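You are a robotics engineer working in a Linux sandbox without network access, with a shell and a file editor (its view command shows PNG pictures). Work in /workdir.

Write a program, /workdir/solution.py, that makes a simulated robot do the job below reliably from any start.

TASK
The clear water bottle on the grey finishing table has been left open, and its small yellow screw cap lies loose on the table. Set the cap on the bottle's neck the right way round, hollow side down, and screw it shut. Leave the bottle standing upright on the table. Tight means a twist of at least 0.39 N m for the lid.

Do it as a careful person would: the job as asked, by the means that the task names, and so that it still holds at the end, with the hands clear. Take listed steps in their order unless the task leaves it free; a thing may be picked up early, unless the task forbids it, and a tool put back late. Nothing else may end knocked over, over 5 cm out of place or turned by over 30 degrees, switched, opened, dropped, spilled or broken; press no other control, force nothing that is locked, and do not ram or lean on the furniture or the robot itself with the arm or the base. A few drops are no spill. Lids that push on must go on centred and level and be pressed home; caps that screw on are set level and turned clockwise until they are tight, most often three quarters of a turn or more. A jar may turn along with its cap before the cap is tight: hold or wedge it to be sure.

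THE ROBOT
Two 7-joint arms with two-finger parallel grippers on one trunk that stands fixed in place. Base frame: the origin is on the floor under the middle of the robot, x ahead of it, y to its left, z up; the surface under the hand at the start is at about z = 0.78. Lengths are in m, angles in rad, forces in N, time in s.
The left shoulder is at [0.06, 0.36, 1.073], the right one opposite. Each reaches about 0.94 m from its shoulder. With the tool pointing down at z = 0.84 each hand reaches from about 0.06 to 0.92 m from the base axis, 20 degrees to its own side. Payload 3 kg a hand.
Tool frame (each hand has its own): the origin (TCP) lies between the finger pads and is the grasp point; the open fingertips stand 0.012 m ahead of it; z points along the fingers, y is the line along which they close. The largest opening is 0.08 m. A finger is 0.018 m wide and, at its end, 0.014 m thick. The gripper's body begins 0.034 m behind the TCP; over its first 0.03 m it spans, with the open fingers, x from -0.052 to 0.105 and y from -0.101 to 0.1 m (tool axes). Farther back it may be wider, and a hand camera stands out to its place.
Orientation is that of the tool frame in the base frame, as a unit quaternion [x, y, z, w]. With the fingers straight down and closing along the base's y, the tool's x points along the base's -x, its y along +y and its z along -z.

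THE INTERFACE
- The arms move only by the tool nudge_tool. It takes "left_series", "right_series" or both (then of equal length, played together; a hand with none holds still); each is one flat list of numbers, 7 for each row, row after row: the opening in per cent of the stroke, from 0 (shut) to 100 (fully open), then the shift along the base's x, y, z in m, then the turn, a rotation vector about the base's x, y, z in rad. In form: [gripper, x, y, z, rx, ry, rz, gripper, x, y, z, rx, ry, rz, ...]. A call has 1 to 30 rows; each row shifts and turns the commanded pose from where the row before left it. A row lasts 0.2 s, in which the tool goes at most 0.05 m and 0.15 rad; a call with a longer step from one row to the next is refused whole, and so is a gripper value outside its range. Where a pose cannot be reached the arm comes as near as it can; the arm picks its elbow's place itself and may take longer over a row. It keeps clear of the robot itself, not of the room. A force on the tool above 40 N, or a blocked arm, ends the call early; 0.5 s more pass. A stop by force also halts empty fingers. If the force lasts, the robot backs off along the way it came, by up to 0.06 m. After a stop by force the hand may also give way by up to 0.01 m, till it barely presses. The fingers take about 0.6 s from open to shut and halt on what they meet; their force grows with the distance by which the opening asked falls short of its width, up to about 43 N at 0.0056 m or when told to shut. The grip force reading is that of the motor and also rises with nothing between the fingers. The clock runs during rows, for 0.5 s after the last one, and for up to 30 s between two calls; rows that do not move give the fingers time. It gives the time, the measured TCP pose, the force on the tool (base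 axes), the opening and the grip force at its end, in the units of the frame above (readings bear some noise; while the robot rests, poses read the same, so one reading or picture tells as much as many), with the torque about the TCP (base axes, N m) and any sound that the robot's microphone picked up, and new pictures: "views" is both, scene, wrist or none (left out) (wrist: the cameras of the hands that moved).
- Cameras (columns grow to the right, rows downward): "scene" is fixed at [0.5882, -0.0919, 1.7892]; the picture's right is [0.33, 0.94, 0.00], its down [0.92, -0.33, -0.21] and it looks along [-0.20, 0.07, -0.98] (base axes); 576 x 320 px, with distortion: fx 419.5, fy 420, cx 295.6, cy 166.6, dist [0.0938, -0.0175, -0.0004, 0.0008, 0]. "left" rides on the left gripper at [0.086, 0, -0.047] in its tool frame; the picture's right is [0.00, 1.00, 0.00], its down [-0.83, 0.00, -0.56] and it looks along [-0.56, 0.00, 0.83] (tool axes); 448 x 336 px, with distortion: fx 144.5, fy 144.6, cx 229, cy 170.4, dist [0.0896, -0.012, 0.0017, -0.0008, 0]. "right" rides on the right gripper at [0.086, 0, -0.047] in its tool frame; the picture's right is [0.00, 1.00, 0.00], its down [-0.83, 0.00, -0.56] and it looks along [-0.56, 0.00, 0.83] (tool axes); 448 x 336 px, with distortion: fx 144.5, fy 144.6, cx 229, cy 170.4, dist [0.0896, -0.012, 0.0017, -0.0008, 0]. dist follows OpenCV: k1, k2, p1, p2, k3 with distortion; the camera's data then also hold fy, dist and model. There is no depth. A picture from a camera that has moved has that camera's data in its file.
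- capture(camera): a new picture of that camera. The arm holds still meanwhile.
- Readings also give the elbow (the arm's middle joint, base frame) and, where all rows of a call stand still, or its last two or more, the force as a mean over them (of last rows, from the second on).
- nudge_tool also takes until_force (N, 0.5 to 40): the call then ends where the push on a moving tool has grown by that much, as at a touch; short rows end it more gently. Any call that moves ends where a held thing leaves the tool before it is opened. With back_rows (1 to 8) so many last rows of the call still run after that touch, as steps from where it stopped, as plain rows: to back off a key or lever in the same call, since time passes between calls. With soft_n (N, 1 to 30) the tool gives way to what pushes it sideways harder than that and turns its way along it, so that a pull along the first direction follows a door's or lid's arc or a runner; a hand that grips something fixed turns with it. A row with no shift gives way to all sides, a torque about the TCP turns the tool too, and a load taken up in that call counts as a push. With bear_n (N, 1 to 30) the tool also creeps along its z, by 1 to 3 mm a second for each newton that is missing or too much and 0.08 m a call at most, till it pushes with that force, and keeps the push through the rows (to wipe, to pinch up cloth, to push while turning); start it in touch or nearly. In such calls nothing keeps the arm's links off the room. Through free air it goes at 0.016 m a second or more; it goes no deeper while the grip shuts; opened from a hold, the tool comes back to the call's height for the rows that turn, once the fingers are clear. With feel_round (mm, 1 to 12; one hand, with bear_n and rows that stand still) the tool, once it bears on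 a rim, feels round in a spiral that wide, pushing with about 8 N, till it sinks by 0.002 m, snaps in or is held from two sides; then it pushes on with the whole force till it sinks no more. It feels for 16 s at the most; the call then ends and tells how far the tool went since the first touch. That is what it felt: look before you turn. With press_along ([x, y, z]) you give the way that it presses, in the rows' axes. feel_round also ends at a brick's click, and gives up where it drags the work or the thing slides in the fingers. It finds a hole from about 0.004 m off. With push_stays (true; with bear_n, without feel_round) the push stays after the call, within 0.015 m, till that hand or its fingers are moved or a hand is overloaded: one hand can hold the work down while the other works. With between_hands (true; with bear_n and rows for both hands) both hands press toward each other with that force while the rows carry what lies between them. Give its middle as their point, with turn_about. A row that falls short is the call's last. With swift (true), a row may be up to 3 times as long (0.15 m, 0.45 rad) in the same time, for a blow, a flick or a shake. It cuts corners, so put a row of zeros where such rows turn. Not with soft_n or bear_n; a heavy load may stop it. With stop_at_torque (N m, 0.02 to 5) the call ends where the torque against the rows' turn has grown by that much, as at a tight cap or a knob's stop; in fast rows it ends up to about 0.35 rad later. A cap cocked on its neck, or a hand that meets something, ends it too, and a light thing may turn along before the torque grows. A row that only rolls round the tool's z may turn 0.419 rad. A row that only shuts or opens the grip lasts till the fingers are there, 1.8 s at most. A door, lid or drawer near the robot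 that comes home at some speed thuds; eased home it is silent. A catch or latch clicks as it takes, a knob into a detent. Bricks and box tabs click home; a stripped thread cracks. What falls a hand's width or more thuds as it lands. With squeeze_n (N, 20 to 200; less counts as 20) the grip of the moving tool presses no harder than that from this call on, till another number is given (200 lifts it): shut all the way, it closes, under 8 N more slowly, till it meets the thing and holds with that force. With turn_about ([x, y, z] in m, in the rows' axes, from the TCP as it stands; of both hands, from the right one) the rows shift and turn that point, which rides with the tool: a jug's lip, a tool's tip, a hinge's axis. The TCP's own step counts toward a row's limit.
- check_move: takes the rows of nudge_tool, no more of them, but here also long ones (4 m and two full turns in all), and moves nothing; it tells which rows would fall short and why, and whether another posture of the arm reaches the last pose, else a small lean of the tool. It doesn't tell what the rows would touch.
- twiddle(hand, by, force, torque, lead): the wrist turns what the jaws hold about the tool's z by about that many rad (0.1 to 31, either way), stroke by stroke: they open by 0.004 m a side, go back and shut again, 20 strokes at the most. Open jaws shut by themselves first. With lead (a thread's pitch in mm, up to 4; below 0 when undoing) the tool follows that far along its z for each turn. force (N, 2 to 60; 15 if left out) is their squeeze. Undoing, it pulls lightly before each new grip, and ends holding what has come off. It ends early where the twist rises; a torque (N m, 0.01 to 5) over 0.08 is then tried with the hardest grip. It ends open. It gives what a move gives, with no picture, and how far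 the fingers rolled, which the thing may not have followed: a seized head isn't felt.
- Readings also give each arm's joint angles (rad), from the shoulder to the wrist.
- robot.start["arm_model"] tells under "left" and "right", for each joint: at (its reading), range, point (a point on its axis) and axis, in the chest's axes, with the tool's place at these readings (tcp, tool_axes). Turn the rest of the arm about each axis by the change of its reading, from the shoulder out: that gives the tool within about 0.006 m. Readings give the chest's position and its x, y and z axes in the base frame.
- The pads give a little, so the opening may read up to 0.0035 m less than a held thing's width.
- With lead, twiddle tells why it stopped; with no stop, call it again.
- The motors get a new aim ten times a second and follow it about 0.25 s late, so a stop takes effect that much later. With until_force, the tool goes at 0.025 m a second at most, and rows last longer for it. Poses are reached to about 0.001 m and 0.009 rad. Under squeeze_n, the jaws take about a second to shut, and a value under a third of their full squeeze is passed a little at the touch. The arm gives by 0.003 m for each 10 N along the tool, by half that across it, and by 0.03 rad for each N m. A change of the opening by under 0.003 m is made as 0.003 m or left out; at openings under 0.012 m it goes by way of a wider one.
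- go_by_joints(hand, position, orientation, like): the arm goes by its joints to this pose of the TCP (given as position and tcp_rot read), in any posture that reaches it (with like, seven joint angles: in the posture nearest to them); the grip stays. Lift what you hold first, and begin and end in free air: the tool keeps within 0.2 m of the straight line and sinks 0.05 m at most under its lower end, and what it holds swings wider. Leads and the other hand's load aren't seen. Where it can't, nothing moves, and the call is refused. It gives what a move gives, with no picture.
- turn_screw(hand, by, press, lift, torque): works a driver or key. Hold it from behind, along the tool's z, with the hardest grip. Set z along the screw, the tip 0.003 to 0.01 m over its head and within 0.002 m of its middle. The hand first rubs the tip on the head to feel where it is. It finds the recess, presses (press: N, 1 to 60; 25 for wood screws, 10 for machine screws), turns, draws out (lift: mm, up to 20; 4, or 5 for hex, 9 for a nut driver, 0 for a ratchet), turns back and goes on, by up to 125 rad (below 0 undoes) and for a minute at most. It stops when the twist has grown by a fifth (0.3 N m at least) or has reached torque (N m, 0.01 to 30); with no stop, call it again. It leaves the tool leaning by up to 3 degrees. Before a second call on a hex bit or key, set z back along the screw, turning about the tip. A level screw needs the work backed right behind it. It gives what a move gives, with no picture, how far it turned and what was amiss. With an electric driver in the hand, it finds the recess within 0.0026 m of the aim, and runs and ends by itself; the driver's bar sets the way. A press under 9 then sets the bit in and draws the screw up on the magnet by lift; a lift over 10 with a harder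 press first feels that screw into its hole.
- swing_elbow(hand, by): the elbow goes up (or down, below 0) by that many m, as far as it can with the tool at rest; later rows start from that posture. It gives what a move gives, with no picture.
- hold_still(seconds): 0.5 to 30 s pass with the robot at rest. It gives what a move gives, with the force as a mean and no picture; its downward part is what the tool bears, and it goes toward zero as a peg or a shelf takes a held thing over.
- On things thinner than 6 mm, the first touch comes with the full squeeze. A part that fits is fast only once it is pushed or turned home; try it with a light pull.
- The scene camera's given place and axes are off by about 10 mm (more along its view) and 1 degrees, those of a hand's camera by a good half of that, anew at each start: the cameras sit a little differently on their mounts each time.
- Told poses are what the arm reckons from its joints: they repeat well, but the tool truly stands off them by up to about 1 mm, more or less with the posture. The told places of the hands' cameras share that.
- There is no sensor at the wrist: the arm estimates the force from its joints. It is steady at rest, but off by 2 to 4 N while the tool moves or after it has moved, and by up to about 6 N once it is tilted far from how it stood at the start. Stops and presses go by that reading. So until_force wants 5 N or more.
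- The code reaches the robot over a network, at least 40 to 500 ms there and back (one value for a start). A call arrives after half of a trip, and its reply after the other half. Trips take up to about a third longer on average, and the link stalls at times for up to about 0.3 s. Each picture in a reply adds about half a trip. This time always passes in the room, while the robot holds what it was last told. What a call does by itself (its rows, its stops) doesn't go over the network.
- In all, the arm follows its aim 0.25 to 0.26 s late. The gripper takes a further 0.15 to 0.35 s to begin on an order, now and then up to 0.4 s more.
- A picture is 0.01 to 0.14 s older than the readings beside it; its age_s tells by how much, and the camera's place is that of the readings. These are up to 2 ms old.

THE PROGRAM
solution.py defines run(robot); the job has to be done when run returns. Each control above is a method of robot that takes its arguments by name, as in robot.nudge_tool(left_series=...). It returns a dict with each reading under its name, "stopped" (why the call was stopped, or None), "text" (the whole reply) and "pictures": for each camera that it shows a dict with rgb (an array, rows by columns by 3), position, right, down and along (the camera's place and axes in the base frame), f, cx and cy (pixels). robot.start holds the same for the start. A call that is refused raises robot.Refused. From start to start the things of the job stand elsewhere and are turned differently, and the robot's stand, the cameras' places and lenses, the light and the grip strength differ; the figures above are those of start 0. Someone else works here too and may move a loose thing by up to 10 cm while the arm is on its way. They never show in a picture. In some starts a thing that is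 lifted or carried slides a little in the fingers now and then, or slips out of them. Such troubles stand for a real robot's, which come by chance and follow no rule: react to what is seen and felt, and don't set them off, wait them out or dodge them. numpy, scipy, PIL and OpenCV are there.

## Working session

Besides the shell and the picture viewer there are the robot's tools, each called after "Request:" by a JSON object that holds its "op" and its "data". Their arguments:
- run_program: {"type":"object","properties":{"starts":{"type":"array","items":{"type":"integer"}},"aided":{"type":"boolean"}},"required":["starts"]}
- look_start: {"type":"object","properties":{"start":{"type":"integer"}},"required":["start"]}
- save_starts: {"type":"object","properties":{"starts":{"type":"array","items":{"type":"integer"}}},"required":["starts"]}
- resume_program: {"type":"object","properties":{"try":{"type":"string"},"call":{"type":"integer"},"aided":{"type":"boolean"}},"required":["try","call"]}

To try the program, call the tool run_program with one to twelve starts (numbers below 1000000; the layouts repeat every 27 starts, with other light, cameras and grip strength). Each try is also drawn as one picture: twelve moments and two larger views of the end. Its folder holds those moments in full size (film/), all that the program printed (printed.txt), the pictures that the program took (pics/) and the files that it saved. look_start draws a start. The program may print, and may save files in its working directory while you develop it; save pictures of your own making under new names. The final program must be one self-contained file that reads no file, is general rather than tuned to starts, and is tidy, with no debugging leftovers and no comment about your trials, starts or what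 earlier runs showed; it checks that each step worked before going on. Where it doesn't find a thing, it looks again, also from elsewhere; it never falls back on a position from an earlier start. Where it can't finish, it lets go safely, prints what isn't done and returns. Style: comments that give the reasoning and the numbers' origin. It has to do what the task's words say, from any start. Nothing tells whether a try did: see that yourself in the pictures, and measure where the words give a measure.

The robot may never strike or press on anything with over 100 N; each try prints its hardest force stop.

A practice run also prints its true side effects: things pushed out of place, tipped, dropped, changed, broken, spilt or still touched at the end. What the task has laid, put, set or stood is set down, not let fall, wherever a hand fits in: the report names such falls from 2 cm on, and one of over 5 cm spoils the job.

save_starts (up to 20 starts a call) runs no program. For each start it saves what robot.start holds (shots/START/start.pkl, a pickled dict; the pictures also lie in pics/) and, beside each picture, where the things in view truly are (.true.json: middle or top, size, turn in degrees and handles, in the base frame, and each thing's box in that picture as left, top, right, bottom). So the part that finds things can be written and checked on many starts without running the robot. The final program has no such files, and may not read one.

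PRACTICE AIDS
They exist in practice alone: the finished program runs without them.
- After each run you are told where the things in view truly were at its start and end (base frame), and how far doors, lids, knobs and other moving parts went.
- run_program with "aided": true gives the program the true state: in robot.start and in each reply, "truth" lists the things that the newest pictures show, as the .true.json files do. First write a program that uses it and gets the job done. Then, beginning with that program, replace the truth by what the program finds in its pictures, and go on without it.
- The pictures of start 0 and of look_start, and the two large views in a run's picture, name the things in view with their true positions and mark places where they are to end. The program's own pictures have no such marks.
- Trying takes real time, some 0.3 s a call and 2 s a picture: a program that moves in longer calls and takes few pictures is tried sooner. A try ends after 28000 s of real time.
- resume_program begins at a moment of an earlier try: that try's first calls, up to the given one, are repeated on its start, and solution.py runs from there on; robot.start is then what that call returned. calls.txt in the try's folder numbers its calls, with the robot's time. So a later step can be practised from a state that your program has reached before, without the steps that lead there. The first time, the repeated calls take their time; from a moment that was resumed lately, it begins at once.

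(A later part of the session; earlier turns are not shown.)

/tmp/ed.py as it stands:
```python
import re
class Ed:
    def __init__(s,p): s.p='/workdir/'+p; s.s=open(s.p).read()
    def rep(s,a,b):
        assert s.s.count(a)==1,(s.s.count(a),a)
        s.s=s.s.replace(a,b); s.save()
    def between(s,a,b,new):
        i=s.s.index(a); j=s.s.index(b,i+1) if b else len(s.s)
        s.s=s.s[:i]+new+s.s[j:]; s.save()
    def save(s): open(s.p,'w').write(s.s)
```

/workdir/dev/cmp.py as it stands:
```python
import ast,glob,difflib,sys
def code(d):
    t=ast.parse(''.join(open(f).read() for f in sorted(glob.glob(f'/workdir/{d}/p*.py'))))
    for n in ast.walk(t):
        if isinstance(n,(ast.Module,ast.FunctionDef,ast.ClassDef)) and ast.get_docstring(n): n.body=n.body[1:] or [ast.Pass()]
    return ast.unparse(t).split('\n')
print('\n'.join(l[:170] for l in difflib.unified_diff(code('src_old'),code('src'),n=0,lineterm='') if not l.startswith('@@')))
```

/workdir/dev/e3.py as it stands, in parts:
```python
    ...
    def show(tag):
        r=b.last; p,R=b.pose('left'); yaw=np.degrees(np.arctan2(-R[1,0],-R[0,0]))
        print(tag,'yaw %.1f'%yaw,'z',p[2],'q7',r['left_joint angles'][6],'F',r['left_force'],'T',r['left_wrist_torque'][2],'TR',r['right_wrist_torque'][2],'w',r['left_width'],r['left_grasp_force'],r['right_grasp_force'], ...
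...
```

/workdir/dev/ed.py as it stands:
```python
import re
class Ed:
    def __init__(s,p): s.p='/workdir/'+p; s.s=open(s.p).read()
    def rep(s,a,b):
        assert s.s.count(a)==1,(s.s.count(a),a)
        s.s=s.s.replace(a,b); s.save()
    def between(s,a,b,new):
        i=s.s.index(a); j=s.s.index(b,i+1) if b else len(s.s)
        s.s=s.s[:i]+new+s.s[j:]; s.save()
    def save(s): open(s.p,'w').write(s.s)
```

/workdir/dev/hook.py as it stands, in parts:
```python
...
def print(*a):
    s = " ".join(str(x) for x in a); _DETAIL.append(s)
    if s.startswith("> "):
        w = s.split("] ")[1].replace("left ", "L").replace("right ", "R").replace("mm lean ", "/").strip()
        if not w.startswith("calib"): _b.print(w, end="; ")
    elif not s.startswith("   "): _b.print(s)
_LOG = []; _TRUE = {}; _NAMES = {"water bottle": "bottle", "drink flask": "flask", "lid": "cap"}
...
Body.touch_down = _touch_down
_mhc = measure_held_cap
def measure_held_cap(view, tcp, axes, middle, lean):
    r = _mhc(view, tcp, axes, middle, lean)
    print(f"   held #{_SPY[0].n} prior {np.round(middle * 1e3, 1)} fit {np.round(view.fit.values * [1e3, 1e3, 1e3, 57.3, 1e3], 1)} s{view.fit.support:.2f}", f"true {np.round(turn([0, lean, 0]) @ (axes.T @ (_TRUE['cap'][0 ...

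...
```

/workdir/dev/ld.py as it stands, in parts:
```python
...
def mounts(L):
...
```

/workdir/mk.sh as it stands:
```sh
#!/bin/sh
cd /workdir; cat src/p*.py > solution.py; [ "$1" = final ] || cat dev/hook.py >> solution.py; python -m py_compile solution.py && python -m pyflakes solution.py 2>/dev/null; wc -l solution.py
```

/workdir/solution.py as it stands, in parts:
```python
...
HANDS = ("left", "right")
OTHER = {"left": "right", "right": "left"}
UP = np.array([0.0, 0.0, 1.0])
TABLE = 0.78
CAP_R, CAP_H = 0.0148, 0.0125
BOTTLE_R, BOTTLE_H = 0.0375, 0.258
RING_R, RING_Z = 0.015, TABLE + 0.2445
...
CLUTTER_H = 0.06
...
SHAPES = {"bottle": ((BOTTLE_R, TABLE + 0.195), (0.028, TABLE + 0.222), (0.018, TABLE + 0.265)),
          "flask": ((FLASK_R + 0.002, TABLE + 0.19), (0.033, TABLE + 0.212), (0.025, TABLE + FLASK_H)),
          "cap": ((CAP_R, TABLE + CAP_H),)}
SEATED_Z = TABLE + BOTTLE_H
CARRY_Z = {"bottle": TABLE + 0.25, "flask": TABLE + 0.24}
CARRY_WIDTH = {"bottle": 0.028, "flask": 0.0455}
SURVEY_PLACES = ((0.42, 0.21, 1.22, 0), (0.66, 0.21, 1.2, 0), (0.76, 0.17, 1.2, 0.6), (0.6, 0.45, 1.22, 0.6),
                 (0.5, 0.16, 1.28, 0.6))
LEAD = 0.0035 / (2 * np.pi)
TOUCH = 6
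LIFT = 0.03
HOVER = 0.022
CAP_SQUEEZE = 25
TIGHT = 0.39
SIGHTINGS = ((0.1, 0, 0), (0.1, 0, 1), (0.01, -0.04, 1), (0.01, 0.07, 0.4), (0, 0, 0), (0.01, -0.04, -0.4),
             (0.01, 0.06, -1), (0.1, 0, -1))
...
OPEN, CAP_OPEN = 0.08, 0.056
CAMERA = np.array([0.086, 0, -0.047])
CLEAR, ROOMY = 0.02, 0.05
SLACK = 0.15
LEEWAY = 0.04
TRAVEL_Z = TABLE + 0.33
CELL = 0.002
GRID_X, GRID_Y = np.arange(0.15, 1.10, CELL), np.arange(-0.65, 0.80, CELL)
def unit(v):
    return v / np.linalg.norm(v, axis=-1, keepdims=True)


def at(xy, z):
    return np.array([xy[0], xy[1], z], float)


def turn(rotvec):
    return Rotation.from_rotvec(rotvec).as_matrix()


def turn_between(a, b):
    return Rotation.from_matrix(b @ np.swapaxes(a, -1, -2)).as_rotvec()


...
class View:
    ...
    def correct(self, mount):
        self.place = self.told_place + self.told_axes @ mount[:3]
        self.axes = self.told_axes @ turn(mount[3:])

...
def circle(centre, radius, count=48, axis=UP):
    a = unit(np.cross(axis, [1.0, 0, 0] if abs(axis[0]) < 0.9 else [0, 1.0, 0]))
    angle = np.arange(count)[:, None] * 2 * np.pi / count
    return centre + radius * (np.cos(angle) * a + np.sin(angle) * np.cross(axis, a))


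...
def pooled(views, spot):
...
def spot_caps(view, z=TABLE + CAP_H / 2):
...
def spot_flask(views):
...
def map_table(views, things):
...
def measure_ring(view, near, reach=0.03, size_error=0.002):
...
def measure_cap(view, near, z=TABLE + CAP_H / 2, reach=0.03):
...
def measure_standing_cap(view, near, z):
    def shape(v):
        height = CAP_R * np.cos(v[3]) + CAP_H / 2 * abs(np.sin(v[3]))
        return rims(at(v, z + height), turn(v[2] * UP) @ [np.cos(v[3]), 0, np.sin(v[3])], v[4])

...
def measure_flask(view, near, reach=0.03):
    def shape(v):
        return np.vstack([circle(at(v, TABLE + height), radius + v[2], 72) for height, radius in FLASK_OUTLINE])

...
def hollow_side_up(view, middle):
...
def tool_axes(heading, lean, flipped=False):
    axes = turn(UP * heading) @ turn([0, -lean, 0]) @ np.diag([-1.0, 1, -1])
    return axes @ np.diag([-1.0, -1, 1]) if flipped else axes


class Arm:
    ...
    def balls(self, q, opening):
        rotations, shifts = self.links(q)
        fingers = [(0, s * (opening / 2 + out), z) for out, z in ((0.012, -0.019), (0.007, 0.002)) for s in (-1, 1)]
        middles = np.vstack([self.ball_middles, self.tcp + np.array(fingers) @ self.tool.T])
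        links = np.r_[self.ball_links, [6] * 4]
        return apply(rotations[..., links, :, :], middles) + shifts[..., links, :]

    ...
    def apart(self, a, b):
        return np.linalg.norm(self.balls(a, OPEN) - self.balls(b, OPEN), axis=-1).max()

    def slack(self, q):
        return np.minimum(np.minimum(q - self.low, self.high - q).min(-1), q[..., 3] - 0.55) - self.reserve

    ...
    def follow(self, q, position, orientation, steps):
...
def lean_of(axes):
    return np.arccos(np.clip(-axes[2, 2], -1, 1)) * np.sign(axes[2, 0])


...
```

```bash
cd /workdir; cat > src/p3_plan.py <<'E'


# ---------------------------------------------------------------------------------------------------------------------
# Planning. Costs only rank the choices: about 0.2 is ideal, 1 is awkward, 2 is a gap of just CLEAR.

# A path keeps the tool's axes. Its places run outwards: the first is the work, the last but one is where the hand
# stops to look, and the last is its entry, which it reaches by its joints. It has a posture for each place.
Path = collections.namedtuple("Path", "cost clearance hand axes places postures swept")
Plan = collections.namedtuple("Plan", "cost paths")

# Leans for taking the cap, best first. Leaning gains reach; past 50 degrees the gripper's body nears the table.
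PICK_LEANS = np.radians([0, 15, 25, -15, 35, 42, 50])


class Room:
    """What is known of the table: the things' places (xy by name), the clutter, and the height the cap lies on."""

    def __init__(self, clutter, table, things, clutter_top=TABLE + CLUTTER_H, under_cap=TABLE):
        self.things, self.clutter_top, self.under_cap = things, clutter_top, under_cap
        self.allowance = 0.014  # the clutter is drawn wide and cannot tip, so the arm may come this much nearer
        self.to_clutter = CELL * ndimage.distance_transform_edt(~clutter)
        self.to_edge = CELL * ndimage.distance_transform_edt(table)
        self.to_table = CELL * ndimage.distance_transform_edt(~table)

    @classmethod
    def unknown(cls):
        """Before looking: anything ahead of the robot may be as tall as the bottle."""
        ahead = np.broadcast_to(GRID_X[:, None] > 0.25, (len(GRID_X), len(GRID_Y)))
        return cls(ahead, ahead, {}, TABLE + BOTTLE_H + 0.014)

    def but(self, **things):
        """The same room with these things elsewhere, or gone if None."""
        other = copy.copy(self)
        other.things = {name: xy for name, xy in {**self.things, **things}.items() if xy is not None}
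        return other

    @staticmethod
    def look_up(grid, xy):
        i = np.clip(np.round((xy[..., 0] - GRID_X[0]) / CELL), 0, len(GRID_X) - 1).astype(int)
        j = np.clip(np.round((xy[..., 1] - GRID_Y[0]) / CELL), 0, len(GRID_Y) - 1).astype(int)
        return grid[i, j]

    def off_clutter(self, xy):
        """For a cap at xy: the way out from the clutter, and the gap to it (below 0 under an overhang)."""
        ways = circle(np.zeros(3), 1)
        away = ways[self.look_up(self.to_clutter, xy + 0.05 * ways[:, :2]).argmax()]
        return away, self.look_up(self.to_clutter, xy + 0.03 * away[:2]) - 0.03 if self.under_cap == TABLE else 1.0

    def floor_space(self, xy, but=None):
        """The radius of bare table around xy, not counting the thing named."""
        space = self.look_up(self.to_clutter, xy)
        for name, place in self.things.items():
            if name != but:
                space = np.minimum(space, np.linalg.norm(xy - place, axis=-1) - SHAPES[name][0][0])
        return space

    def passable(self, name, goals):
        """Whether the thing can be carried low, in a straight line, to each of the goals."""
        here = self.things[name]
        way = here + np.linspace(0, 1, 30)[:, None, None] * (goals - here)
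        needed = min(SHAPES[name][0][0] + 0.012, self.floor_space(here, name) - 0.003)
        return self.floor_space(way, name).min(0) > needed

    def clearance(self, arm, q, opening, handling=None, other=None):
        """The arm's least gap in each posture. The hand may meet what it is handling; other is a further obstacle."""
        middles, radii = arm.balls(q, opening), arm.radii
        xy, z = middles[..., :2], middles[..., 2]
        gap = np.hypot(self.look_up(self.to_clutter, xy), np.maximum(z - self.clutter_top, 0)) - radii + self.allowance
        # The table's height is well known, so 4 mm over it count as CLEAR; the fingers may touch it.
        gap[..., :-4] = np.minimum(gap, z - radii - TABLE + CLEAR - 0.004)[..., :-4]
        for name, place in self.things.items():
            part = slice(0, arm.hand_from if name == handling else None)
            for radius, top in SHAPES[name]:
                aside = np.maximum(np.linalg.norm(xy - place, axis=-1) - radius, 0)
                gap[..., part] = np.minimum(gap, np.hypot(aside, np.maximum(z - top, 0)) - radii)[..., part]
        # The rest of the room is not mapped: stay near the table or the shoulder, and not behind the robot.
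        known = np.maximum(0.3 - self.look_up(self.to_table, xy), 0.5 - np.linalg.norm(xy - arm.shoulder[:2], axis=-1))
        gap = np.minimum(gap, np.minimum(known, xy[..., 0] + 0.17)).min(-1)
        # The robot would refuse to bring the forearm to its trunk (a rounded box), or the hand to its own upper arm.
        trunk = np.linalg.norm(middles - np.clip(middles, [-1, -0.25, 0], [0, 0.25, 1.1]), axis=-1) - 0.13 - radii
        gap = np.minimum(gap, trunk[..., 8:].min(-1))
        own = np.linalg.norm(middles[..., arm.hand_from:, None, :] - middles[..., None, :9, :], axis=-1)
        gap = np.minimum(gap, (own - radii[arm.hand_from:, None] - radii[:9]).min((-1, -2)))
        if other is not None:
            squares = np.sum(middles ** 2, -1)[..., None] + np.sum(other[0] ** 2, -1) - 2 * middles @ other[0].T
            gap = np.minimum(gap, (np.sqrt(np.maximum(squares, 0)) - radii[:, None] - other[1]).min((-1, -2)) - 0.005)
        return gap


def worry(clearance):
    return 2 * np.clip((ROOMY - clearance) / (ROOMY - CLEAR), 0, None) ** 2


def cheapest(plans):
    return min(filter(None, plans), key=lambda plan: plan.cost, default=None)


def plan_path(room, arm, options, opening, handling=None, other=None, near=None, roll=0, also=lambda place, axes: ()):
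    """The cheapest clear Path among the options, each (cost, axes, places), or None.

    At the work, the arm must keep clear of other, be able to roll that far, and reach the poses also(place, axes).
    Postures like near are preferred.
    """
    if not options:
        return None
    costs, axes, places = (np.array(column) for column in zip(*options))
    for failed in arm.failures:
        alike = np.exp(-np.sum(turn_between(axes, failed.axes) ** 2, 1) / 0.25 ** 2)
        costs = costs + alike * (np.linalg.norm(places[:, 0] - failed.places[0], axis=1) < 0.03)
    q, index = arm.postures(places[:, 0], axes, roll)
    if not len(q):
        return None
    clear = room.clearance(arm, q, opening, handling, other)
    change = (q - (arm.rest if near is None else near)) * [1, 1, 1, 0.3, 1, 0.3, 0.3]  # mostly the elbow's swing
    cost = costs[index] + 0.06 * np.linalg.norm(change, axis=1) + 3 * np.clip(0.35 - arm.slack(q), 0, None)
    order = np.array([k for k in np.argsort(cost + worry(clear)) if clear[k] > CLEAR])
    # Following a whole way is slow, so only the best postures are followed, a batch at a time.
    for first in range(0, min(len(order), 120), 30):
        batch = order[first:first + 30]
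        way, tool = places[index[batch]], axes[index[batch]]
        postures, legs = [q[batch]], []
        for leg in range(1, way.shape[1]):
            length = np.linalg.norm(way[:, leg] - way[:, leg - 1], axis=1).max()
            legs.append(arm.follow(postures[-1], way[:, leg], tool, int(length / 0.03) + 1))
            postures.append(legs[-1][0][-1])
        legs += [arm.follow(q[batch], *pose, 4) for pose in also(way[:, 0], tool)]
        swept = np.vstack([q[batch][None]] + [steps for steps, _ in legs])
        least = np.minimum(clear[batch], room.clearance(arm, swept, opening, handling, arm.partner).min(0))
        good = np.all([arm.slack(swept).min(0) > SLACK, least > CLEAR, *(reached for _, reached in legs)], axis=0)
        if good.any():
            total = np.where(good, cost[batch] + worry(least), np.inf)
            k = total.argmin()
            return Path(total[k], least[k], arm.hand, tool[k], way[k], np.array(postures)[:, k], swept[:, k])
    return None


def plan_travel(room, arm, start, goal, other):
    """A clear way by the joints, as the postures to pass: straight, or by one detour. None if there is none."""
    def least_gap(a, b):
        along = np.linspace(0, 1, int(np.abs(b - a).max() / 0.07) + 2)[:, None, None]
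        return room.clearance(arm, a + along * (b - a), OPEN, other=other).min(0)

    def length(vias, end):
        return np.linalg.norm(vias - end, axis=1) + 4 * np.linalg.norm(arm.pose(vias)[0] - arm.pose(end)[0], axis=1)

    ends = room.clearance(arm, np.array([start, goal]), OPEN, other=other)
    if ends[1] < 0.005:
        return None
    straight, chance = least_gap(start[None], goal[None]), np.random.default_rng(0)
    # Ask for a wide berth first, but never for more than the two ends have themselves.
    for needed in np.minimum([ROOMY - 0.004, CLEAR + 0.01, CLEAR - 0.005], ends.min() - [0.004, 0.008, 0.012]):
        if straight > needed:
            return [goal]
        for middle, spread in ((start + goal) / 2, 0.25), ((start + goal) / 2, 0.5), (arm.rest, 0.4), (arm.rest, 0.8):
            vias = middle + spread * chance.normal(size=(400, 7))
            vias = vias[(arm.slack(vias) > 2 * SLACK) & (room.clearance(arm, vias, OPEN, other=other) > ROOMY)][:100]
            if len(vias):
                vias = vias[np.minimum(least_gap(start, vias), least_gap(vias, goal)) > needed]
            if len(vias):
                return [vias[(length(vias, start) + length(vias, goal)).argmin()], goal]
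    return None


def make_arms(start):
    """Both arms, each with a parking posture that is high up and out on its own side."""
    arms = {hand: Arm(hand, start) for hand in HANDS}
    for arm in arms.values():
        option = 0, tool_axes(0, 0), [np.array([0.4, 0.5 * arm.side, 1.26])]
        arm.parked = plan_path(Room.unknown(), arm, [option], OPEN).postures[0]
    for arm, other in itertools.permutations(arms.values()):
        arm.partner = other.obstacle(other.parked, OPEN)
    return arms


def bearing(arm, xy):
    return np.arctan2(xy[1] - arm.shoulder[1], xy[0] - arm.shoulder[0])


def from_above(arm, place, lean, swings, cost=0, onward=()):
    """Options for coming down to a place, with the heading swung by so many degrees from the shoulder's line.

    The hand stops to look about 6 cm short, where its camera is aimed at the place and its fingers are still clear.
    At the limit of reach, the entry may be drawn in towards the shoulder. onward are places after the one given.
    """
    inward = unit(at(arm.shoulder - place, 0))
    options = []
    for heading in bearing(arm, place) + np.radians(swings):
        axes = tool_axes(heading, abs(lean), lean > 0)
        look = place + 0.02 * UP - 0.045 * axes[:, 2]
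        for back in (0, 0.07):
            entry = at(look + back * inward, max(TRAVEL_Z, look[2] + 0.06))
            options.append((cost + 0.3 * back, axes, np.array([*onward, place, place + 0.02 * UP, look, entry])))
    return options


def grip_above_cap(lean):
    """The TCP's height over the cap's middle with the fingertips (12 mm ahead, 14 mm across) on the table."""
    return 0.012 * np.cos(lean) + 0.007 * abs(np.sin(lean)) - CAP_H / 2


def half_stroke(lean):
    """How far the hand turns to either side when screwing: upright it only rolls, leaning it swings the whole arm."""
    return np.interp(abs(lean), [0, 0.35, 1.0], [1.2, 0.6, 0.4])


def tilt_cap(axes, lean):
    """The tool's axes that put one edge of the cap 7 mm below the other, and the direction of that low edge."""
    tilted = axes @ turn([0, -0.25 if lean > 0.1 else 0.25, 0])
    return tilted, unit(np.cross(UP, turn_between(tilted, axes)))


def plan_sighting(room, arm):
    """A pose just over the bottle, or as near as the arm gets, from which the hand can take its SIGHTINGS."""
    ring, options = at(room.things["bottle"], RING_Z), []
    outward = unit(at(ring - arm.shoulder, 0))
    for lean in np.radians([0, 20, 40, 60]):
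        for swing in np.radians([-30, 0, 30]):
            axes = tool_axes(bearing(arm, ring) + swing, lean, lean > 0)
            for short in 0, 0.05, 0.1, 0.15:
                near = ring + 0.02 * UP - (0.05 + short) * axes[:, 2]
                options.append((lean ** 2 + 20 * short, axes, [near, near + 0.04 * outward, near - 0.1 * axes[:, 2]]))
    return plan_path(room, arm, options, OPEN, roll=1.2)


def plan_pick(room, arm, lean, xy, cramped=False):
    """A path to a cap that lies at xy. If cramped, the fingers may come right up to the side of the clutter."""
    place, room = at(xy, room.under_cap + CAP_H / 2 + grip_above_cap(lean)), room.but(cap=None)
    if room.under_cap > TABLE:
        room.allowance += 0.015  # the fingertips have to touch the stack that the cap lies on
    elif cramped:
        room.allowance += 0.015
        room.clutter_top += 0.012
    options, (away, gap) = [], room.off_clutter(xy)
    place += np.clip(0.006 - gap, 0, 0.012) * away  # the cap is not inside the stack, even where the map says so
    for cost, axes, places in from_above(arm, place, lean, range(-180, 180, 5 if cramped else 15)):
        # The camera looks from 2.3 times the stack's height; it moves out until the stack's edge hides nothing.
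        aside = max(0.025 - 2.3 * gap - (places[2] + axes @ CAMERA - place) @ away, 0)
        if aside < 0.08:
            places[2:] += aside * away
            options.append((cost + 1.5 * lean ** 2 + 0.4 * (lean < 0) + 5 * aside, axes, places))
    return plan_path(room, arm, options, CAP_OPEN)


def plan_seat(room, arm, lean, near=None):
    """A path that sets a cap, held at this lean, on the neck."""
    def tilted_poses(place, axes):
        tilted, low = tilt_cap(axes, lean)
        return (place, tilted), (place + HOVER * UP + 0.008 * low, tilted)

    options = from_above(arm, at(room.things["bottle"], SEATED_Z + grip_above_cap(lean)), lean, range(-180, 180, 30))
    return plan_path(room.but(cap=None), arm, options, CAP_OPEN, "bottle", near=near, also=tilted_poses)


def plan_setting(room, arms):
    """Picking and seating by one hand at one lean, so that the cap arrives level."""
    best = None
    for lean in PICK_LEANS:
        for arm in arms.values():
            if (best is None or best.cost > 1.5 * lean ** 2 + 0.25) and plan_seat(room, arm, lean):
                pick = plan_pick(room, arm, lean, room.things["cap"])
                seat = pick and plan_seat(room, arm, lean, pick.postures[-1])
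                best = cheapest([best, seat and Plan(pick.cost + seat.cost, {"pick": pick, "seat": seat})])
    return best


def plan_hold(room, arm, other):
    """A path that takes the bottle's body from the side, below the other arm.

    The hand sits lower if its camera is on top. The TCP stops 7.5 mm short of the axis, which leaves 4 mm between the
    bottle and the gripper's body.
    """
    xy, options = room.things["bottle"], []
    for heading in bearing(arm, xy) + np.radians(range(-110, 111, 10)):
        for flipped, height in (False, 0.16), (True, 0.125):
            axes = tool_axes(heading, np.pi / 2, flipped)
            grip = at(xy, TABLE + height) - 0.0075 * axes[:, 2]
            entry = at(grip - 0.1 * axes[:, 2], TRAVEL_Z + 0.025)  # a camera below the hand sees the cap from here
            options.append((0.2 * flipped, axes, [grip, grip - 0.065 * axes[:, 2], entry]))
    return plan_path(room.but(cap=None), arm, options, OPEN, "bottle", other)


def plan_screwing(room, arms):
    """One hand on the seated cap, with its fingertips above the ring and room for its strokes; the other holding."""
    place, best = at(room.things["bottle"], SEATED_Z + 0.005), None
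    for lean in np.radians([0, 20, 40, 60, 75]):
        for capper, holder in itertools.permutations(arms.values()):
            if best is None or best.cost > 0.6 * lean + 0.25:
                options = from_above(capper, place, lean, (-30, -15, 0, 15, 30), 0.6 * lean)
                ends = [turn(way * half_stroke(lean) * UP) for way in (1, -1)]
                screw = plan_path(room, capper, options, CAP_OPEN, "bottle",
                                  also=lambda place, axes: [(place, end @ axes) for end in ends])
                hold = screw and plan_hold(room, holder, capper.obstacle(screw.swept[::2], CAP_OPEN))
                best = cheapest([best, hold and Plan(hold.cost + screw.cost, {"hold": hold, "screw": screw})])
    return best


def open_spots(room):
    """Bare places on the table, 5 cm apart; first those that are wide and that both arms reach easily."""
    spots = np.stack(np.meshgrid(GRID_X[::25], GRID_Y[::25]), -1).reshape(-1, 2)
    space = np.minimum(np.minimum(room.look_up(room.to_edge, spots), room.floor_space(spots)), 0.13)
    order = np.argsort(0.3 * np.linalg.norm(spots - [0.55, 0], axis=1) - space)
    return spots[order[space[order] > 0.05]]


def plan_laying(room, arm, lean):
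    """A path that lays the held cap down where it is easy to take anew."""
    room = room.but(cap=None)
    room.under_cap = TABLE
    paths = filter(None, (plan_pick(room, arm, lean, spot) for spot in open_spots(room)))
    return cheapest(path._replace(cost=path.cost + 0.05 * k) for k, path in zip(range(10), paths))


def plan_turning(room, giver, taker, lean):
    """The paths (give, take) that turn the cap over from hand to hand, or None.

    The giver holds the cap on edge over bare table. The taker grips it from the other face, with its fingers crosswise
    to the giver's, and at a lean at which it can then seat it, or at least lay it down.
    """
    leans = [new for new in PICK_LEANS[:5] if plan_seat(room, taker, new)] \
        or [new for new in PICK_LEANS[:5] if plan_laying(room, taker, new)]
    for z, spot, swing in itertools.product((TABLE + 0.22, TABLE + 0.38), open_spots(room)[:8], (0, 0.5, -0.5, 1, -1)):
        cap, level = at(spot, z), tool_axes(swing - giver.side * np.pi / 2, np.pi / 2)
        along, tcp = level[:, 2], cap - grip_above_cap(lean) * level[:, 2]
        rolled = [level @ turn([0, 0, roll]) @ turn([0, lean, 0]) for roll in np.radians(range(0, 360, 45))]
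        give = plan_path(room, giver, [(0, axes, [tcp - 0.1 * along, tcp]) for axes in rolled], CAP_OPEN)
        if give:
            facing = [give.axes @ turn([0, np.pi - lean, 0]) @ turn([0, 0, way * np.pi / 2]) for way in (1, -1)]
            options = [(new ** 2, axes @ turn([0, new, 0]), [cap, cap + 0.1 * along])
                       for axes in facing for new in leans]
            arm = [part[:giver.hand_from] for part in giver.obstacle(give.postures[1], CAP_OPEN)]
            take = plan_path(room, taker, options, CAP_OPEN, other=arm)
            if take and give.cost + take.cost < 1.5:
                return give, take
    return None


def plan_toppling(room, arm, lean, yaw):
    """A path for shut fingers that push a standing cap over: high on its face, towards free table near the robot."""
    rim = at(room.things["cap"], room.under_cap + 1.5 * CAP_R + CAP_H / 2 + grip_above_cap(lean))
    options = []
    for swing, side in itertools.product(range(-180, 180, 15), range(0, 360, 90)):
        push = turn((bearing(arm, rim) + np.radians(swing + side)) * UP)[:, 0]
        askew, ahead = turn(yaw * UP)[:, 1] @ push, (rim + 0.03 * push)[:2]
        space = min(room.floor_space(ahead, "cap"), room.look_up(room.to_edge, ahead), 0.08)
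        if abs(askew) < 0.45 and space > 0.01:  # pushed more askew, it would roll
            cost = lean ** 2 + 5 * askew ** 2 + 10 * (np.linalg.norm(ahead) - 2 * space)
            options += from_above(arm, rim - 0.03 * push, lean, [swing], cost, onward=[rim + 0.003 * push])
    return plan_path(room.but(cap=None), arm, options, 0)


def plan_carry(room, arms, name, goal):
    """A path that takes the bottle or the flask by its top and stands it at the goal."""
    goal, best = at(goal, CARRY_Z[name]), None
    for lean in np.radians([0, 20, 40, 60]):
        for arm in arms.values():
            if best is None or best.cost > 0.5 * lean ** 2 + 0.15:
                options = from_above(arm, at(room.things[name], goal[2]), lean, range(-90, 91, 30), 0.5 * lean ** 2,
                                     onward=[goal, goal + 0.07 * UP, goal])
                best = cheapest([best, plan_path(room.but(**{name: None}), arm, options, OPEN)])
    return best


def free_spots(room, name):
    """Where the thing could be stood instead, nearest first; the innermost ring of them lies within the LEEWAY."""
    radius = SHAPES[name][0][0]
    spots = np.vstack([circle(at(room.things[name], 0), 0.035 * k, 8 + 4 * k)[:, :2] for k in range(1, 10)])
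    return spots[(room.floor_space(spots, name) > radius + 0.02) & (room.look_up(room.to_edge, spots) > radius + 0.005)
                 & room.passable(name, spots)]


def plan_return(room, arms, name, home):
    """A path that carries the thing home, or close to it, or else to a stop from which the way home is free."""
    spots = np.vstack([home, circle(at(home, 0), 0.015, 8)[:, :2], circle(at(home, 0), 0.03, 12)[:, :2]])
    steady = room.look_up(room.to_edge, spots) >= min(SHAPES[name][0][0] + 0.005, room.look_up(room.to_edge, home))
    stops = free_spots(room, name)
    goals = [*spots[steady & room.passable(name, spots)], *stops[room.but(**{name: home}).passable(name, stops)]]
    return next(filter(None, (plan_carry(room, arms, name, goal) for goal in goals)), None)


def plan_making_way(room, arms, name, plan_rest, best, ideal_cost):
    """The plan best, or a clearly cheaper one that first carries this thing aside.

    plan_rest(room, budget) plans what follows, which cannot cost less than ideal_cost.
    """
    for spot in free_spots(room, name):
        distance = np.linalg.norm(spot - room.things[name])
        cost = 1.2 + 1.0 * (distance > LEEWAY) + 2 * distance  # beyond the LEEWAY, it has to be carried back too
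        budget = best.cost - cost - 0.3 if best else np.inf
        if budget < ideal_cost:
            break
        rest = plan_rest(room.but(**{name: spot}), budget)
        carry = rest and plan_carry(room, arms, name, spot)
        best = cheapest([best, carry and Plan(cost + carry.cost + rest.cost, {name: carry, **rest.paths})])
    return best


def plan_fetching(room, arms):
    """A plan that only gets hold of a cap in an awkward place, clearing one or both tall things away if it must."""
    def picking(room, choices):
        pick = cheapest(plan_pick(room, arm, lean, room.things["cap"], cramped=True) for arm, lean in choices)
        return pick and Plan(pick.cost, {"pick": pick})

    choices = [choice for choice in itertools.product(arms.values(), PICK_LEANS)
               if picking(room.but(bottle=None, flask=None), [choice])]
    best = picking(room, choices)
    for name, later in ("flask", {}), ("bottle", {}), ("flask", {"bottle": None}), ("bottle", {"flask": None}):
        ideal = name in room.things and not (later and best) and picking(room.but(**later, **{name: None}), choices)
        if ideal:
            choice = arms[ideal.paths["pick"].hand], lean_of(ideal.paths["pick"].axes)
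            best = plan_making_way(room, arms, name, lambda room, _: picking(room.but(**later), [choice]),
                                   best, ideal.cost)
    return best


def plan_job(room, arms):
    """A Plan for what is left to do, or None. Things are moved only if working around them is too tight."""
    def in_place(room, budget=np.inf):
        screwing = plan_screwing(room, arms)
        if screwing is None or screwing.cost > budget:
            return None
        setting = plan_setting(room, arms) if "cap" in room.things else Plan(0, {})
        return setting and Plan(setting.cost + screwing.cost, {**setting.paths, **screwing.paths})

    best = in_place(room)
    if best and best.cost < 2:
        return best
    cap = room.things.get("cap")
    pick = Plan(0, {}) if cap is None else cheapest(plan_pick(room.but(bottle=None), arm, lean, cap)
                                                    for lean in PICK_LEANS for arm in arms.values())
    if pick:
        best = plan_making_way(room, arms, "bottle", in_place, best, pick.cost + 0.4)
    ideal = "flask" in room.things and in_place(room.but(flask=None))
    if ideal:
        best = plan_making_way(room, arms, "flask", in_place, best, ideal.cost)
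    return best if best or cap is None else plan_fetching(room, arms)
E
cat > src/p4_body.py <<'E'


# ---------------------------------------------------------------------------------------------------------------------
# Moving

class Trouble(Exception):
    """A step did not work: back out, survey the table and plan anew."""


class Shifted(Trouble):
    """Something is not as planned, but how it is now is known: plan anew without a survey."""


class Missing(Trouble):
    """A close look did not find the thing."""


class Dropped(Trouble):
    """What was held has left the fingers."""


class Body:
    """The robot's controls, with every move checked and a way back kept for each hand that is among the things."""

    def __init__(self, robot):
        self.robot = robot
        self.now = robot.start  # the latest readings
        self.arms = make_arms(robot.start)
        self.opening = {hand: min(robot.start[hand + "_width"], OPEN) for hand in HANDS}  # as last asked
        self.mounts = {}  # the fitted offsets of the hand cameras
        self.trails = {}  # for each hand, the poses by which it came in

    def call(self, control, **arguments):
        try:
            self.now = getattr(self.robot, control)(**arguments)
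        except self.robot.Refused as refusal:
            raise Trouble(f"{control} was refused: {refusal}") from None
        if "left the tool" in (self.now["stopped"] or ""):
            raise Dropped("what was held has left the fingers")
        return self.now

    def pose(self, hand):
        return np.array(self.now[hand + "_position"]), Rotation.from_quat(self.now[hand + "_tcp_rot"]).as_matrix()

    def joints(self, hand):
        return np.array(self.now[hand + "_joint angles"])

    def width(self, hand):
        return self.now[hand + "_width"]

    def look(self, camera):
        view = View(camera, self.robot.capture(camera=camera)["pictures"][camera])
        view.correct(self.mounts.get(camera, np.zeros(6)))
        return view

    def rows(self, hand, steps, **options):
        """Play steps of (shift, turn) at the present opening; returns why the call was stopped, or None."""
        grip = 100 * self.opening[hand] / OPEN
        series = [float(value) for step in steps for value in (grip, *step)]
        return self.call("nudge_tool", **{hand + "_series": series}, **options)["stopped"]

    def jaws(self, hand, opening, squeeze=200):
        """Open or shut the fingers and return the width they come to."""
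        self.opening[hand] = opening
        self.rows(hand, np.zeros((2, 6)), squeeze_n=squeeze)
        return self.width(hand)

    def move(self, hand, position, axes=None, speed=0.2, **options):
        """Move the tool in a straight line, easing in and out."""
        here, axes_now = self.pose(hand)
        whole = np.r_[position - here, turn_between(axes_now, axes_now if axes is None else axes)]
        # The fastest row is pi / 2 times the mean; a row lasts 0.2 s and may turn 0.15 rad.
        count = int(1.6 * max(np.linalg.norm(whole[:3]) / (0.2 * speed), np.linalg.norm(whole[3:]) / 0.14)) + 1
        shares = np.diff(1 - np.cos(np.linspace(0, np.pi, count + 1))) / 2
        for first in range(0, count, 30):
            stopped = self.rows(hand, np.outer(shares[first:first + 30], whole), **options)
            if stopped:
                raise Trouble(f"the {hand} hand was stopped: {stopped}")
        if np.linalg.norm(self.pose(hand)[0] - position) > 0.006:
            self.arms[hand].reserve += 0.07
            raise Trouble(f"the {hand} hand fell short of its aim")

    def advance(self, hand, position, axes=None, speed=0.2, **options):
        """Move, and remember the way back."""
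        self.trails.setdefault(hand, []).append(self.pose(hand))
        self.move(hand, position, axes, speed, **options)

    def withdraw(self, hand, keep=0):
        """Go back along the trail, all but its first keep legs."""
        while len(self.trails.get(hand, ())) > keep:
            self.move(hand, *self.trails[hand].pop())
        if not keep:
            self.trails.pop(hand, None)

    def sidestep(self, hand, shift):
        """Shift the hand together with its way back."""
        self.trails[hand] = [(position + shift, axes) for position, axes in self.trails[hand]]
        self.move(hand, self.pose(hand)[0] + shift)

    def touch_down(self, hand, depth, force=TOUCH):
        """Sink until something is felt, and tell whether it was. At 5 mm/s, the arm's lag adds only about 4 N."""
        count = min(round(depth / 0.001), 30)
        return self.rows(hand, [[0, 0, -depth / count, 0, 0, 0]] * count, until_force=force) is not None

    def travel(self, hand, goal, room):
        """Bring the arm into a posture, in hops that are short enough for go_by_joints to keep to the planned way."""
        arm, other = self.arms[hand], self.arms[OTHER[hand]]
        obstacle = other.obstacle(self.joints(other.hand), OPEN)
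        for _ in range(20):
            q = self.joints(hand)
            if arm.apart(goal, q) < 0.02:
                return
            way = plan_travel(room, arm, q, goal, obstacle)
            if way is None:
                break
            hops = np.ceil(np.abs(way[0] - q).max() / 0.7)
            like = q + (way[0] - q) / hops
            position, axes = arm.pose(like)
            stopped = self.call("go_by_joints", hand=hand, position=position.tolist(), like=like.tolist(),
                                orientation=Rotation.from_matrix(axes).as_quat().tolist())["stopped"]
            if stopped:
                raise Trouble(f"the {hand} arm was stopped: {stopped}")
            if hops == 1 and len(way) == 1 and arm.apart(goal, self.joints(hand)) < 0.06:
                return  # the tool is there; the elbow may have settled a little differently
        raise Trouble(f"the {hand} arm found no way to its next posture")

    def go_to(self, hand, position, axes, room):
        path = plan_path(room, self.arms[hand], [(0, axes, [position])], OPEN)
        if path is None:
            raise Trouble(f"the {hand} arm has no clear posture at {np.round(position, 2)}")
        self.travel(hand, path.postures[0], room)
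E
cat > src/p5_job.py <<'E'


# ---------------------------------------------------------------------------------------------------------------------
# The job

# The cap in a hand: the grip's width, the tool's lean at which the cap is level, the cap's middle in the tool frame,
# whether its depth in the fingers is certain, whether it is upside down, and whether it has to be taken anew.
Held = collections.namedtuple("Held", "hand width lean middle depth_known hollow_up unfit", defaults=[False] * 3)


class Job:
    def __init__(self, robot):
        self.body = Body(robot)
        self.room = Room.unknown()
        self.views, self.surveys = [], 0
        self.surveyed = self.just_surveyed = False
        self.clutter = self.table = False  # ground plans, added to by each survey
        self.path = None  # the path in use
        self.rings = {}  # where each hand, when calibrated, placed the bottle
        self.homes = {}  # where the things stood that the robot has moved
        self.held = None
        self.capped = self.tight = False
        self.turned = 0.0  # how far the cap has been screwed

    # Getting in and out

    def let_go(self, hand):
        """Open shut fingers, unless they carry the cap."""
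        if self.body.opening[hand] == 0 and not (self.held and self.held.hand == hand):
            self.body.jaws(hand, np.clip(self.body.width(hand) + 0.025, CAP_OPEN, OPEN))

    def park(self, hand):
        self.let_go(hand)
        self.body.withdraw(hand)
        self.body.travel(hand, self.body.arms[hand].parked, self.room)

    def stand_clear(self):
        """Between steps: feel whether a held cap is still there, and bring the hands out, the last one in first."""
        if self.held and abs(self.body.jaws(self.held.hand, 0, CAP_SQUEEZE) - self.held.width) > 0.004:
            self.held, self.surveyed = None, False
        for hand in list(reversed(self.body.trails)):
            if self.held and self.held.hand == hand:
                self.body.withdraw(hand)
            else:
                self.park(hand)
        for hand in HANDS:
            self.let_go(hand)

    def enter(self, path, opening=None):
        """Go to a path's entry. The other arm makes room, unless it is at work itself."""
        self.path = path
        if OTHER[path.hand] not in self.body.trails:
            self.park(OTHER[path.hand])
        if opening:
            self.body.jaws(path.hand, opening)
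        self.body.travel(path.hand, path.postures[-1], self.room)

    def approach(self, path, name, opening=None):
        """Come to the path's place for looking and measure the thing, which must be where the path still serves."""
        self.enter(path, opening)
        if name == "cap":
            self.glance(path.hand)
        self.body.advance(path.hand, path.places[-2], path.axes)
        planned, view = self.room.things[name], self.sight(path.hand, name)
        if np.linalg.norm(self.room.things[name] - planned) > np.clip(path.clearance - CLEAR, 0.004, 0.012):
            raise Shifted(f"the {name} is elsewhere than planned")
        return view

    def grip(self, hand, name, width, squeeze=200, tolerance=0.004):
        """Shut the fingers and check the width, which the pads' give may shorten by 3.5 mm."""
        if abs(self.body.jaws(hand, 0, squeeze) - width) > tolerance:
            raise Trouble(f"the {name} is not between the fingers")

    # Looking

    def survey(self):
        """Look over the table from more and more places until all is found; each survey faces another way."""
        body = self.body
        self.views, heading = [body.look("scene")], (0, -0.5, 0.5)[self.surveys % 3]
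        self.surveys += 1
        for count, (x, y, z, lean) in enumerate(SURVEY_PLACES):
            # The hand that is farther in goes first, since it may be in the other's way.
            for hand in sorted(HANDS, key=lambda hand: body.pose(hand)[0][1] * body.arms[hand].side):
                side = body.arms[hand].side
                body.go_to(hand, np.array([x, y * side, z]), tool_axes(heading * side, lean, lean > 0), Room.unknown())
                self.views.append(body.look(hand))
            if count and not self.read_views():
                break
        if "bottle" not in self.room.things:
            raise Trouble("the bottle is nowhere to be seen")
        self.surveyed = True

    def read_views(self):
        """Draw up the room from the survey's views, and return the names of the things that they do not show."""
        for view in self.views:
            view.correct(self.body.mounts.get(view.camera, np.zeros(6)))
        # The scores asked for are those of one clear view or two faint ones; less will do when no place is left.
        strictness = 1 if len(self.views) <= 2 * len(SURVEY_PLACES) else 0.6
        ring = pooled(self.views, spot_rings)
        things, under = {"bottle": ring.xy if ring.score > 0.14 * strictness else None}, TABLE
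        if not self.held:
            # The cap lies on the table, the stack or the neck: at the height at which the views agree.
            neck = SEATED_Z - CAP_H / 2
            weights = {TABLE: 1, TABLE + CLUTTER_H: 0.8, neck: 0.6}
            caps = {z: pooled(self.views, lambda view: spot_caps(view, z + CAP_H / 2)) for z in weights}
            score, under = max((weights[z] * caps[z].score, z) for z in weights)
            sure = score > 0.45 * strictness
            self.capped = sure and under == neck
            things["bottle" if self.capped else "cap"] = caps[under].xy if sure else None
        if not self.capped:
            self.tight, self.turned = False, 0.0
        things["flask"] = spot_flask(self.views)
        found = {name: xy for name, xy in things.items() if xy is not None}
        standing = {name: xy for name, xy in found.items() if name != "cap" or under == TABLE}
        clutter, table = map_table(self.views[1:], standing)
        self.clutter, self.table = np.where(table, clutter, self.clutter), table | self.table
        self.room = Room(self.clutter, self.table, found, under_cap=under)
        return [name for name in things if name not in found]

    def calibrate(self, path):
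        """Fit a hand camera's mount: the open jaws pass the bottle by only 2.5 mm, less than the mount is off."""
        body, hand, arm = self.body, path.hand, self.body.arms[path.hand]
        self.enter(path, OPEN)
        sightings = []
        for back, aside, roll in SIGHTINGS:
            axes = path.axes @ turn([0, 0, roll])
            position = path.places[0] - axes @ [aside, 0, back]
            steps, reached = arm.follow(body.joints(hand)[None], position, axes, 8)
            if reached.all() and arm.slack(steps).min() > SLACK and self.room.clearance(arm, steps, OPEN).min() > CLEAR:
                body.move(hand, position, axes)
                view = body.look(hand)
                # From so near, an uncalibrated camera may misjudge the ring's size by a quarter.
                found = measure_ring(view, self.room.things["bottle"], reach=0.05, size_error=0.005)
                if found is not None:
                    sightings.append((view, found))
        # Stray sightings are left out; the eight unknowns need five good ones.
        for count in range(len(sightings), 4, -1):
            mount, ring, miss = min(map(fit_mount, itertools.combinations(sightings, count)), key=lambda fit: fit[2])
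            if miss < 1:
                break
        else:
            raise Trouble(f"the {hand} camera has too few sightings of the bottle's ring that agree")
        body.mounts[hand], self.rings[hand] = mount, ring
        self.read_views()
        self.room = self.room.but(bottle=ring)

    def locate(self, view, name):
        """Measure a thing where it is expected, else within the 10 cm that someone may have moved it; or None."""
        near = self.room.things[name]
        for reach in 0.03, 0.13:
            if name == "flask":
                found = measure_flask(view, near, reach)
            elif name == "cap":
                found = measure_cap(view, near, self.room.under_cap + CAP_H / 2, reach)
            else:
                found = measure_cap(view, near, SEATED_Z, reach) if self.capped else measure_ring(view, near, reach)
            if found is not None:
                return found
        return None

    def sight(self, hand, name):
        """Take a close view, and note in the room where it shows the thing."""
        view = self.body.look(hand)
        found = self.locate(view, name)
        if found is None:
            raise Missing(f"the {name} is not where it was")
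        self.room = self.room.but(**{name: found})
        return view

    def glance(self, hand, in_view=None):
        """Before going down between the tall things: none may show elsewhere, and the one in_view has to show."""
        if not self.just_surveyed:
            view = self.body.look(hand)
            for name in "bottle", "flask":
                found = self.locate(view, name) if name in self.room.things else None
                gone = name == in_view if found is None else np.linalg.norm(found - self.room.things[name]) > 0.025
                if gone:
                    raise Trouble(f"the {name} seems to have been moved")

    # Moving the bottle or the flask

    def carry(self, name, path):
        body, hand = self.body, path.hand
        self.approach(path, name, OPEN)
        origin = at(self.room.things[name], CARRY_Z[name])
        self.homes.setdefault(name, origin[:2])
        body.advance(hand, origin + 0.03 * UP, path.axes)
        body.advance(hand, origin, path.axes, speed=0.05, until_force=2 * TOUCH)
        self.grip(hand, name, CARRY_WIDTH[name])
        try:
            body.move(hand, origin + LIFT * UP, speed=0.05)
            body.move(hand, path.places[0] + LIFT * UP, path.axes, speed=0.07)
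        finally:
            # Wherever the move ended, the thing is stood down by feel, with a force beyond the full bottle's 6 N.
            here = body.pose(hand)[0]
            self.room = self.room.but(**{name: here[:2]})
            body.trails[hand] = [(at(here, path.places[1, 2]), path.axes)]
            if body.width(hand) > CARRY_WIDTH[name] - 0.004:
                body.touch_down(hand, LIFT + 0.008, 1.5 * TOUCH)
        self.let_go(hand)
        body.withdraw(hand)
        self.sight(hand, name)

    # Getting hold of the cap

    def pick_cap(self, path):
        try:
            view = self.approach(path, "cap", CAP_OPEN)
        except Missing:
            self.lay_flat(path)
        else:
            hollow_up = hollow_side_up(view, at(self.room.things["cap"], self.room.under_cap + CAP_H / 2))
            self.take_cap(path, hollow_up=hollow_up)

    def take_cap(self, path, tolerance=0.004, **notes):
        """Grip the cap with the fingertips on the surface: that is the deepest grip, and its depth is known."""
        body, hand, lean, xy = self.body, path.hand, lean_of(path.axes), self.room.things["cap"]
        place, (away, gap) = at(xy, path.places[0, 2]), self.room.off_clutter(xy)
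        aside = 0.015 * away * (gap < CAP_R + 0.005)  # the stack may overhang, so go in and out from the side there
        for offset in aside + 0.02 * UP, aside + 0.008 * UP, 0.007 * UP:
            body.advance(hand, place + offset, path.axes, speed=0.05, until_force=2 * TOUCH)
        if not body.touch_down(hand, 0.015) or body.pose(hand)[0][2] > place[2] + 0.005:
            raise Trouble("the fingertips did not meet the surface beside the cap")
        self.grip(hand, "cap", 2 * CAP_R, CAP_SQUEEZE, tolerance)
        tcp, axes = body.pose(hand)
        middle = axes.T @ (at(xy, tcp[2] - grip_above_cap(lean)) - tcp) * [1, 0, 1]  # the jaws centre it along y
        self.held = Held(hand, body.width(hand), lean, middle, depth_known=True)._replace(**notes)
        self.room = self.room.but(cap=None)
        body.withdraw(hand)

    def lay_flat(self, pick):
        """No level cap is to be seen. If it stands on its side, push it over, or take it away to lay it down."""
        body = self.body
        standing = measure_standing_cap(body.look(pick.hand), self.room.things["cap"], self.room.under_cap)
        if standing is None:
            raise Trouble("the cap is not where it was")
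        self.room = self.room.but(cap=standing[:2])
        path = cheapest(plan_toppling(self.room, arm, lean, standing[2])
                        for arm in body.arms.values() for lean in PICK_LEANS)
        if path:
            body.withdraw(pick.hand)
            self.topple_cap(path)
        else:
            # Laid down at another lean, it is past its tipping point (0.4 rad) and falls flat.
            lean = lean_of(pick.axes)
            self.take_cap(pick, tolerance=0.022, lean=lean - 0.65 if lean > 0.4 else lean + 0.65, unfit=True)

    def topple_cap(self, path):
        body = self.body
        self.enter(path)
        body.jaws(path.hand, 0)
        body.advance(path.hand, path.places[3], path.axes)
        for place in path.places[2::-1]:
            body.advance(path.hand, place, path.axes, speed=0.05, until_force=2 * TOUCH)
        raise Trouble("the cap stood on its side")

    def check_hold(self):
        """See how the cap sits in the fingers now, and tell whether it could be made out."""
        held = self.held
        found = measure_held_cap(self.body.look(held.hand), *self.body.pose(held.hand), held.middle, held.lean)
        if found is None:
            self.held = held._replace(depth_known=False)
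            return False
        # The picture gives the depth to 3 mm and the tilt to 0.15 rad, so only larger changes are believed.
        aside, deeper, tilt = found
        pivoted = abs(tilt) > 0.2
        slid = pivoted or abs(deeper) > 0.004
        self.held = held._replace(middle=held.middle + turn([0, -held.lean, 0]) @ [aside, 0, deeper * slid],
                                  lean=held.lean - tilt * pivoted, depth_known=held.depth_known and not slid)
        if pivoted:
            raise Shifted("the cap has turned between the fingers")
        return True

    def turn_over(self, give, take):
        """Hand the cap over. The giver lets go, when the hands stand clear, only if the taker has it just as wide."""
        body = self.body
        self.enter(give)
        body.trails[give.hand] = []  # at work, so not to be parked
        self.enter(take, 0.044)  # 7 mm of air on either side of the cap
        if not self.check_hold():
            self.held = self.held._replace(unfit=True)
            raise Shifted("the cap does not sit square between the fingers")
        tcp, axes = body.pose(give.hand)
        middle, along = tcp + axes @ self.held.middle, unit(take.places[1] - take.places[0])
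        body.advance(take.hand, middle + 0.03 * along, take.axes)
        body.move(take.hand, middle + 0.002 * along, take.axes, speed=0.05, until_force=2 * TOUCH)
        self.grip(take.hand, "cap", body.width(give.hand), CAP_SQUEEZE, tolerance=0.0015)
        down = -along @ take.axes
        self.held = Held(take.hand, body.width(take.hand), np.arctan2(-down[0], down[2]), 0.002 * down)
        body.trails = {give.hand: [(give.places[0], give.axes)]}

    def lay_cap(self, path):
        body, hand = self.body, path.hand
        self.enter(path)
        body.advance(hand, path.places[2], path.axes)
        body.advance(hand, path.places[1], path.axes, speed=0.05)
        body.advance(hand, path.places[1], path.axes)  # again, so that the way back begins straight up
        if not body.touch_down(hand, 0.028):
            raise Trouble("the cap did not meet the table")
        self.held = None
        self.room = self.room.but(cap=path.places[0, :2])
        self.room.under_cap = TABLE
        self.let_go(hand)
        body.withdraw(hand)

    # Setting the cap on

    def seat_cap(self, path):
        """Set the cap on the neck, let go once it has sunk on, and see that it stays there."""
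        body, hand = self.body, path.hand
        self.approach(path, "bottle")
        for _ in range(4):
            self.check_hold()
            if self.slip_on(hand, path.axes):
                self.held, self.capped = None, True
                self.let_go(hand)
            else:
                self.held = self.held._replace(depth_known=False)
            body.withdraw(hand, keep=1)
            self.sight(hand, "bottle")
            if self.capped:
                return
        self.held = self.held._replace(unfit=True)
        raise Shifted("the cap does not sink onto the neck")

    def slip_on(self, hand, axes):
        """Put the cap over the neck, and tell whether it has sunk on.

        Lowered level, it would have to be within a millimetre. Tilted and a little to one side, its low edge dips
        past the neck; drawn back, that edge hooks the neck and centres the cap, which then hinges down about it.
        """
        body, (tilted, low) = self.body, tilt_cap(axes, self.held.lean)
        levelling = turn_between(tilted, axes)
        if not self.held.depth_known:
            self.lower_cap(axes, 0.007 * low)  # so far off centre, it is sure to rest on top of the neck
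            deeper = self.cap_height() - (SEATED_Z + CAP_H / 2)
            self.held = self.held._replace(middle=self.held.middle - deeper * axes[2], depth_known=True)
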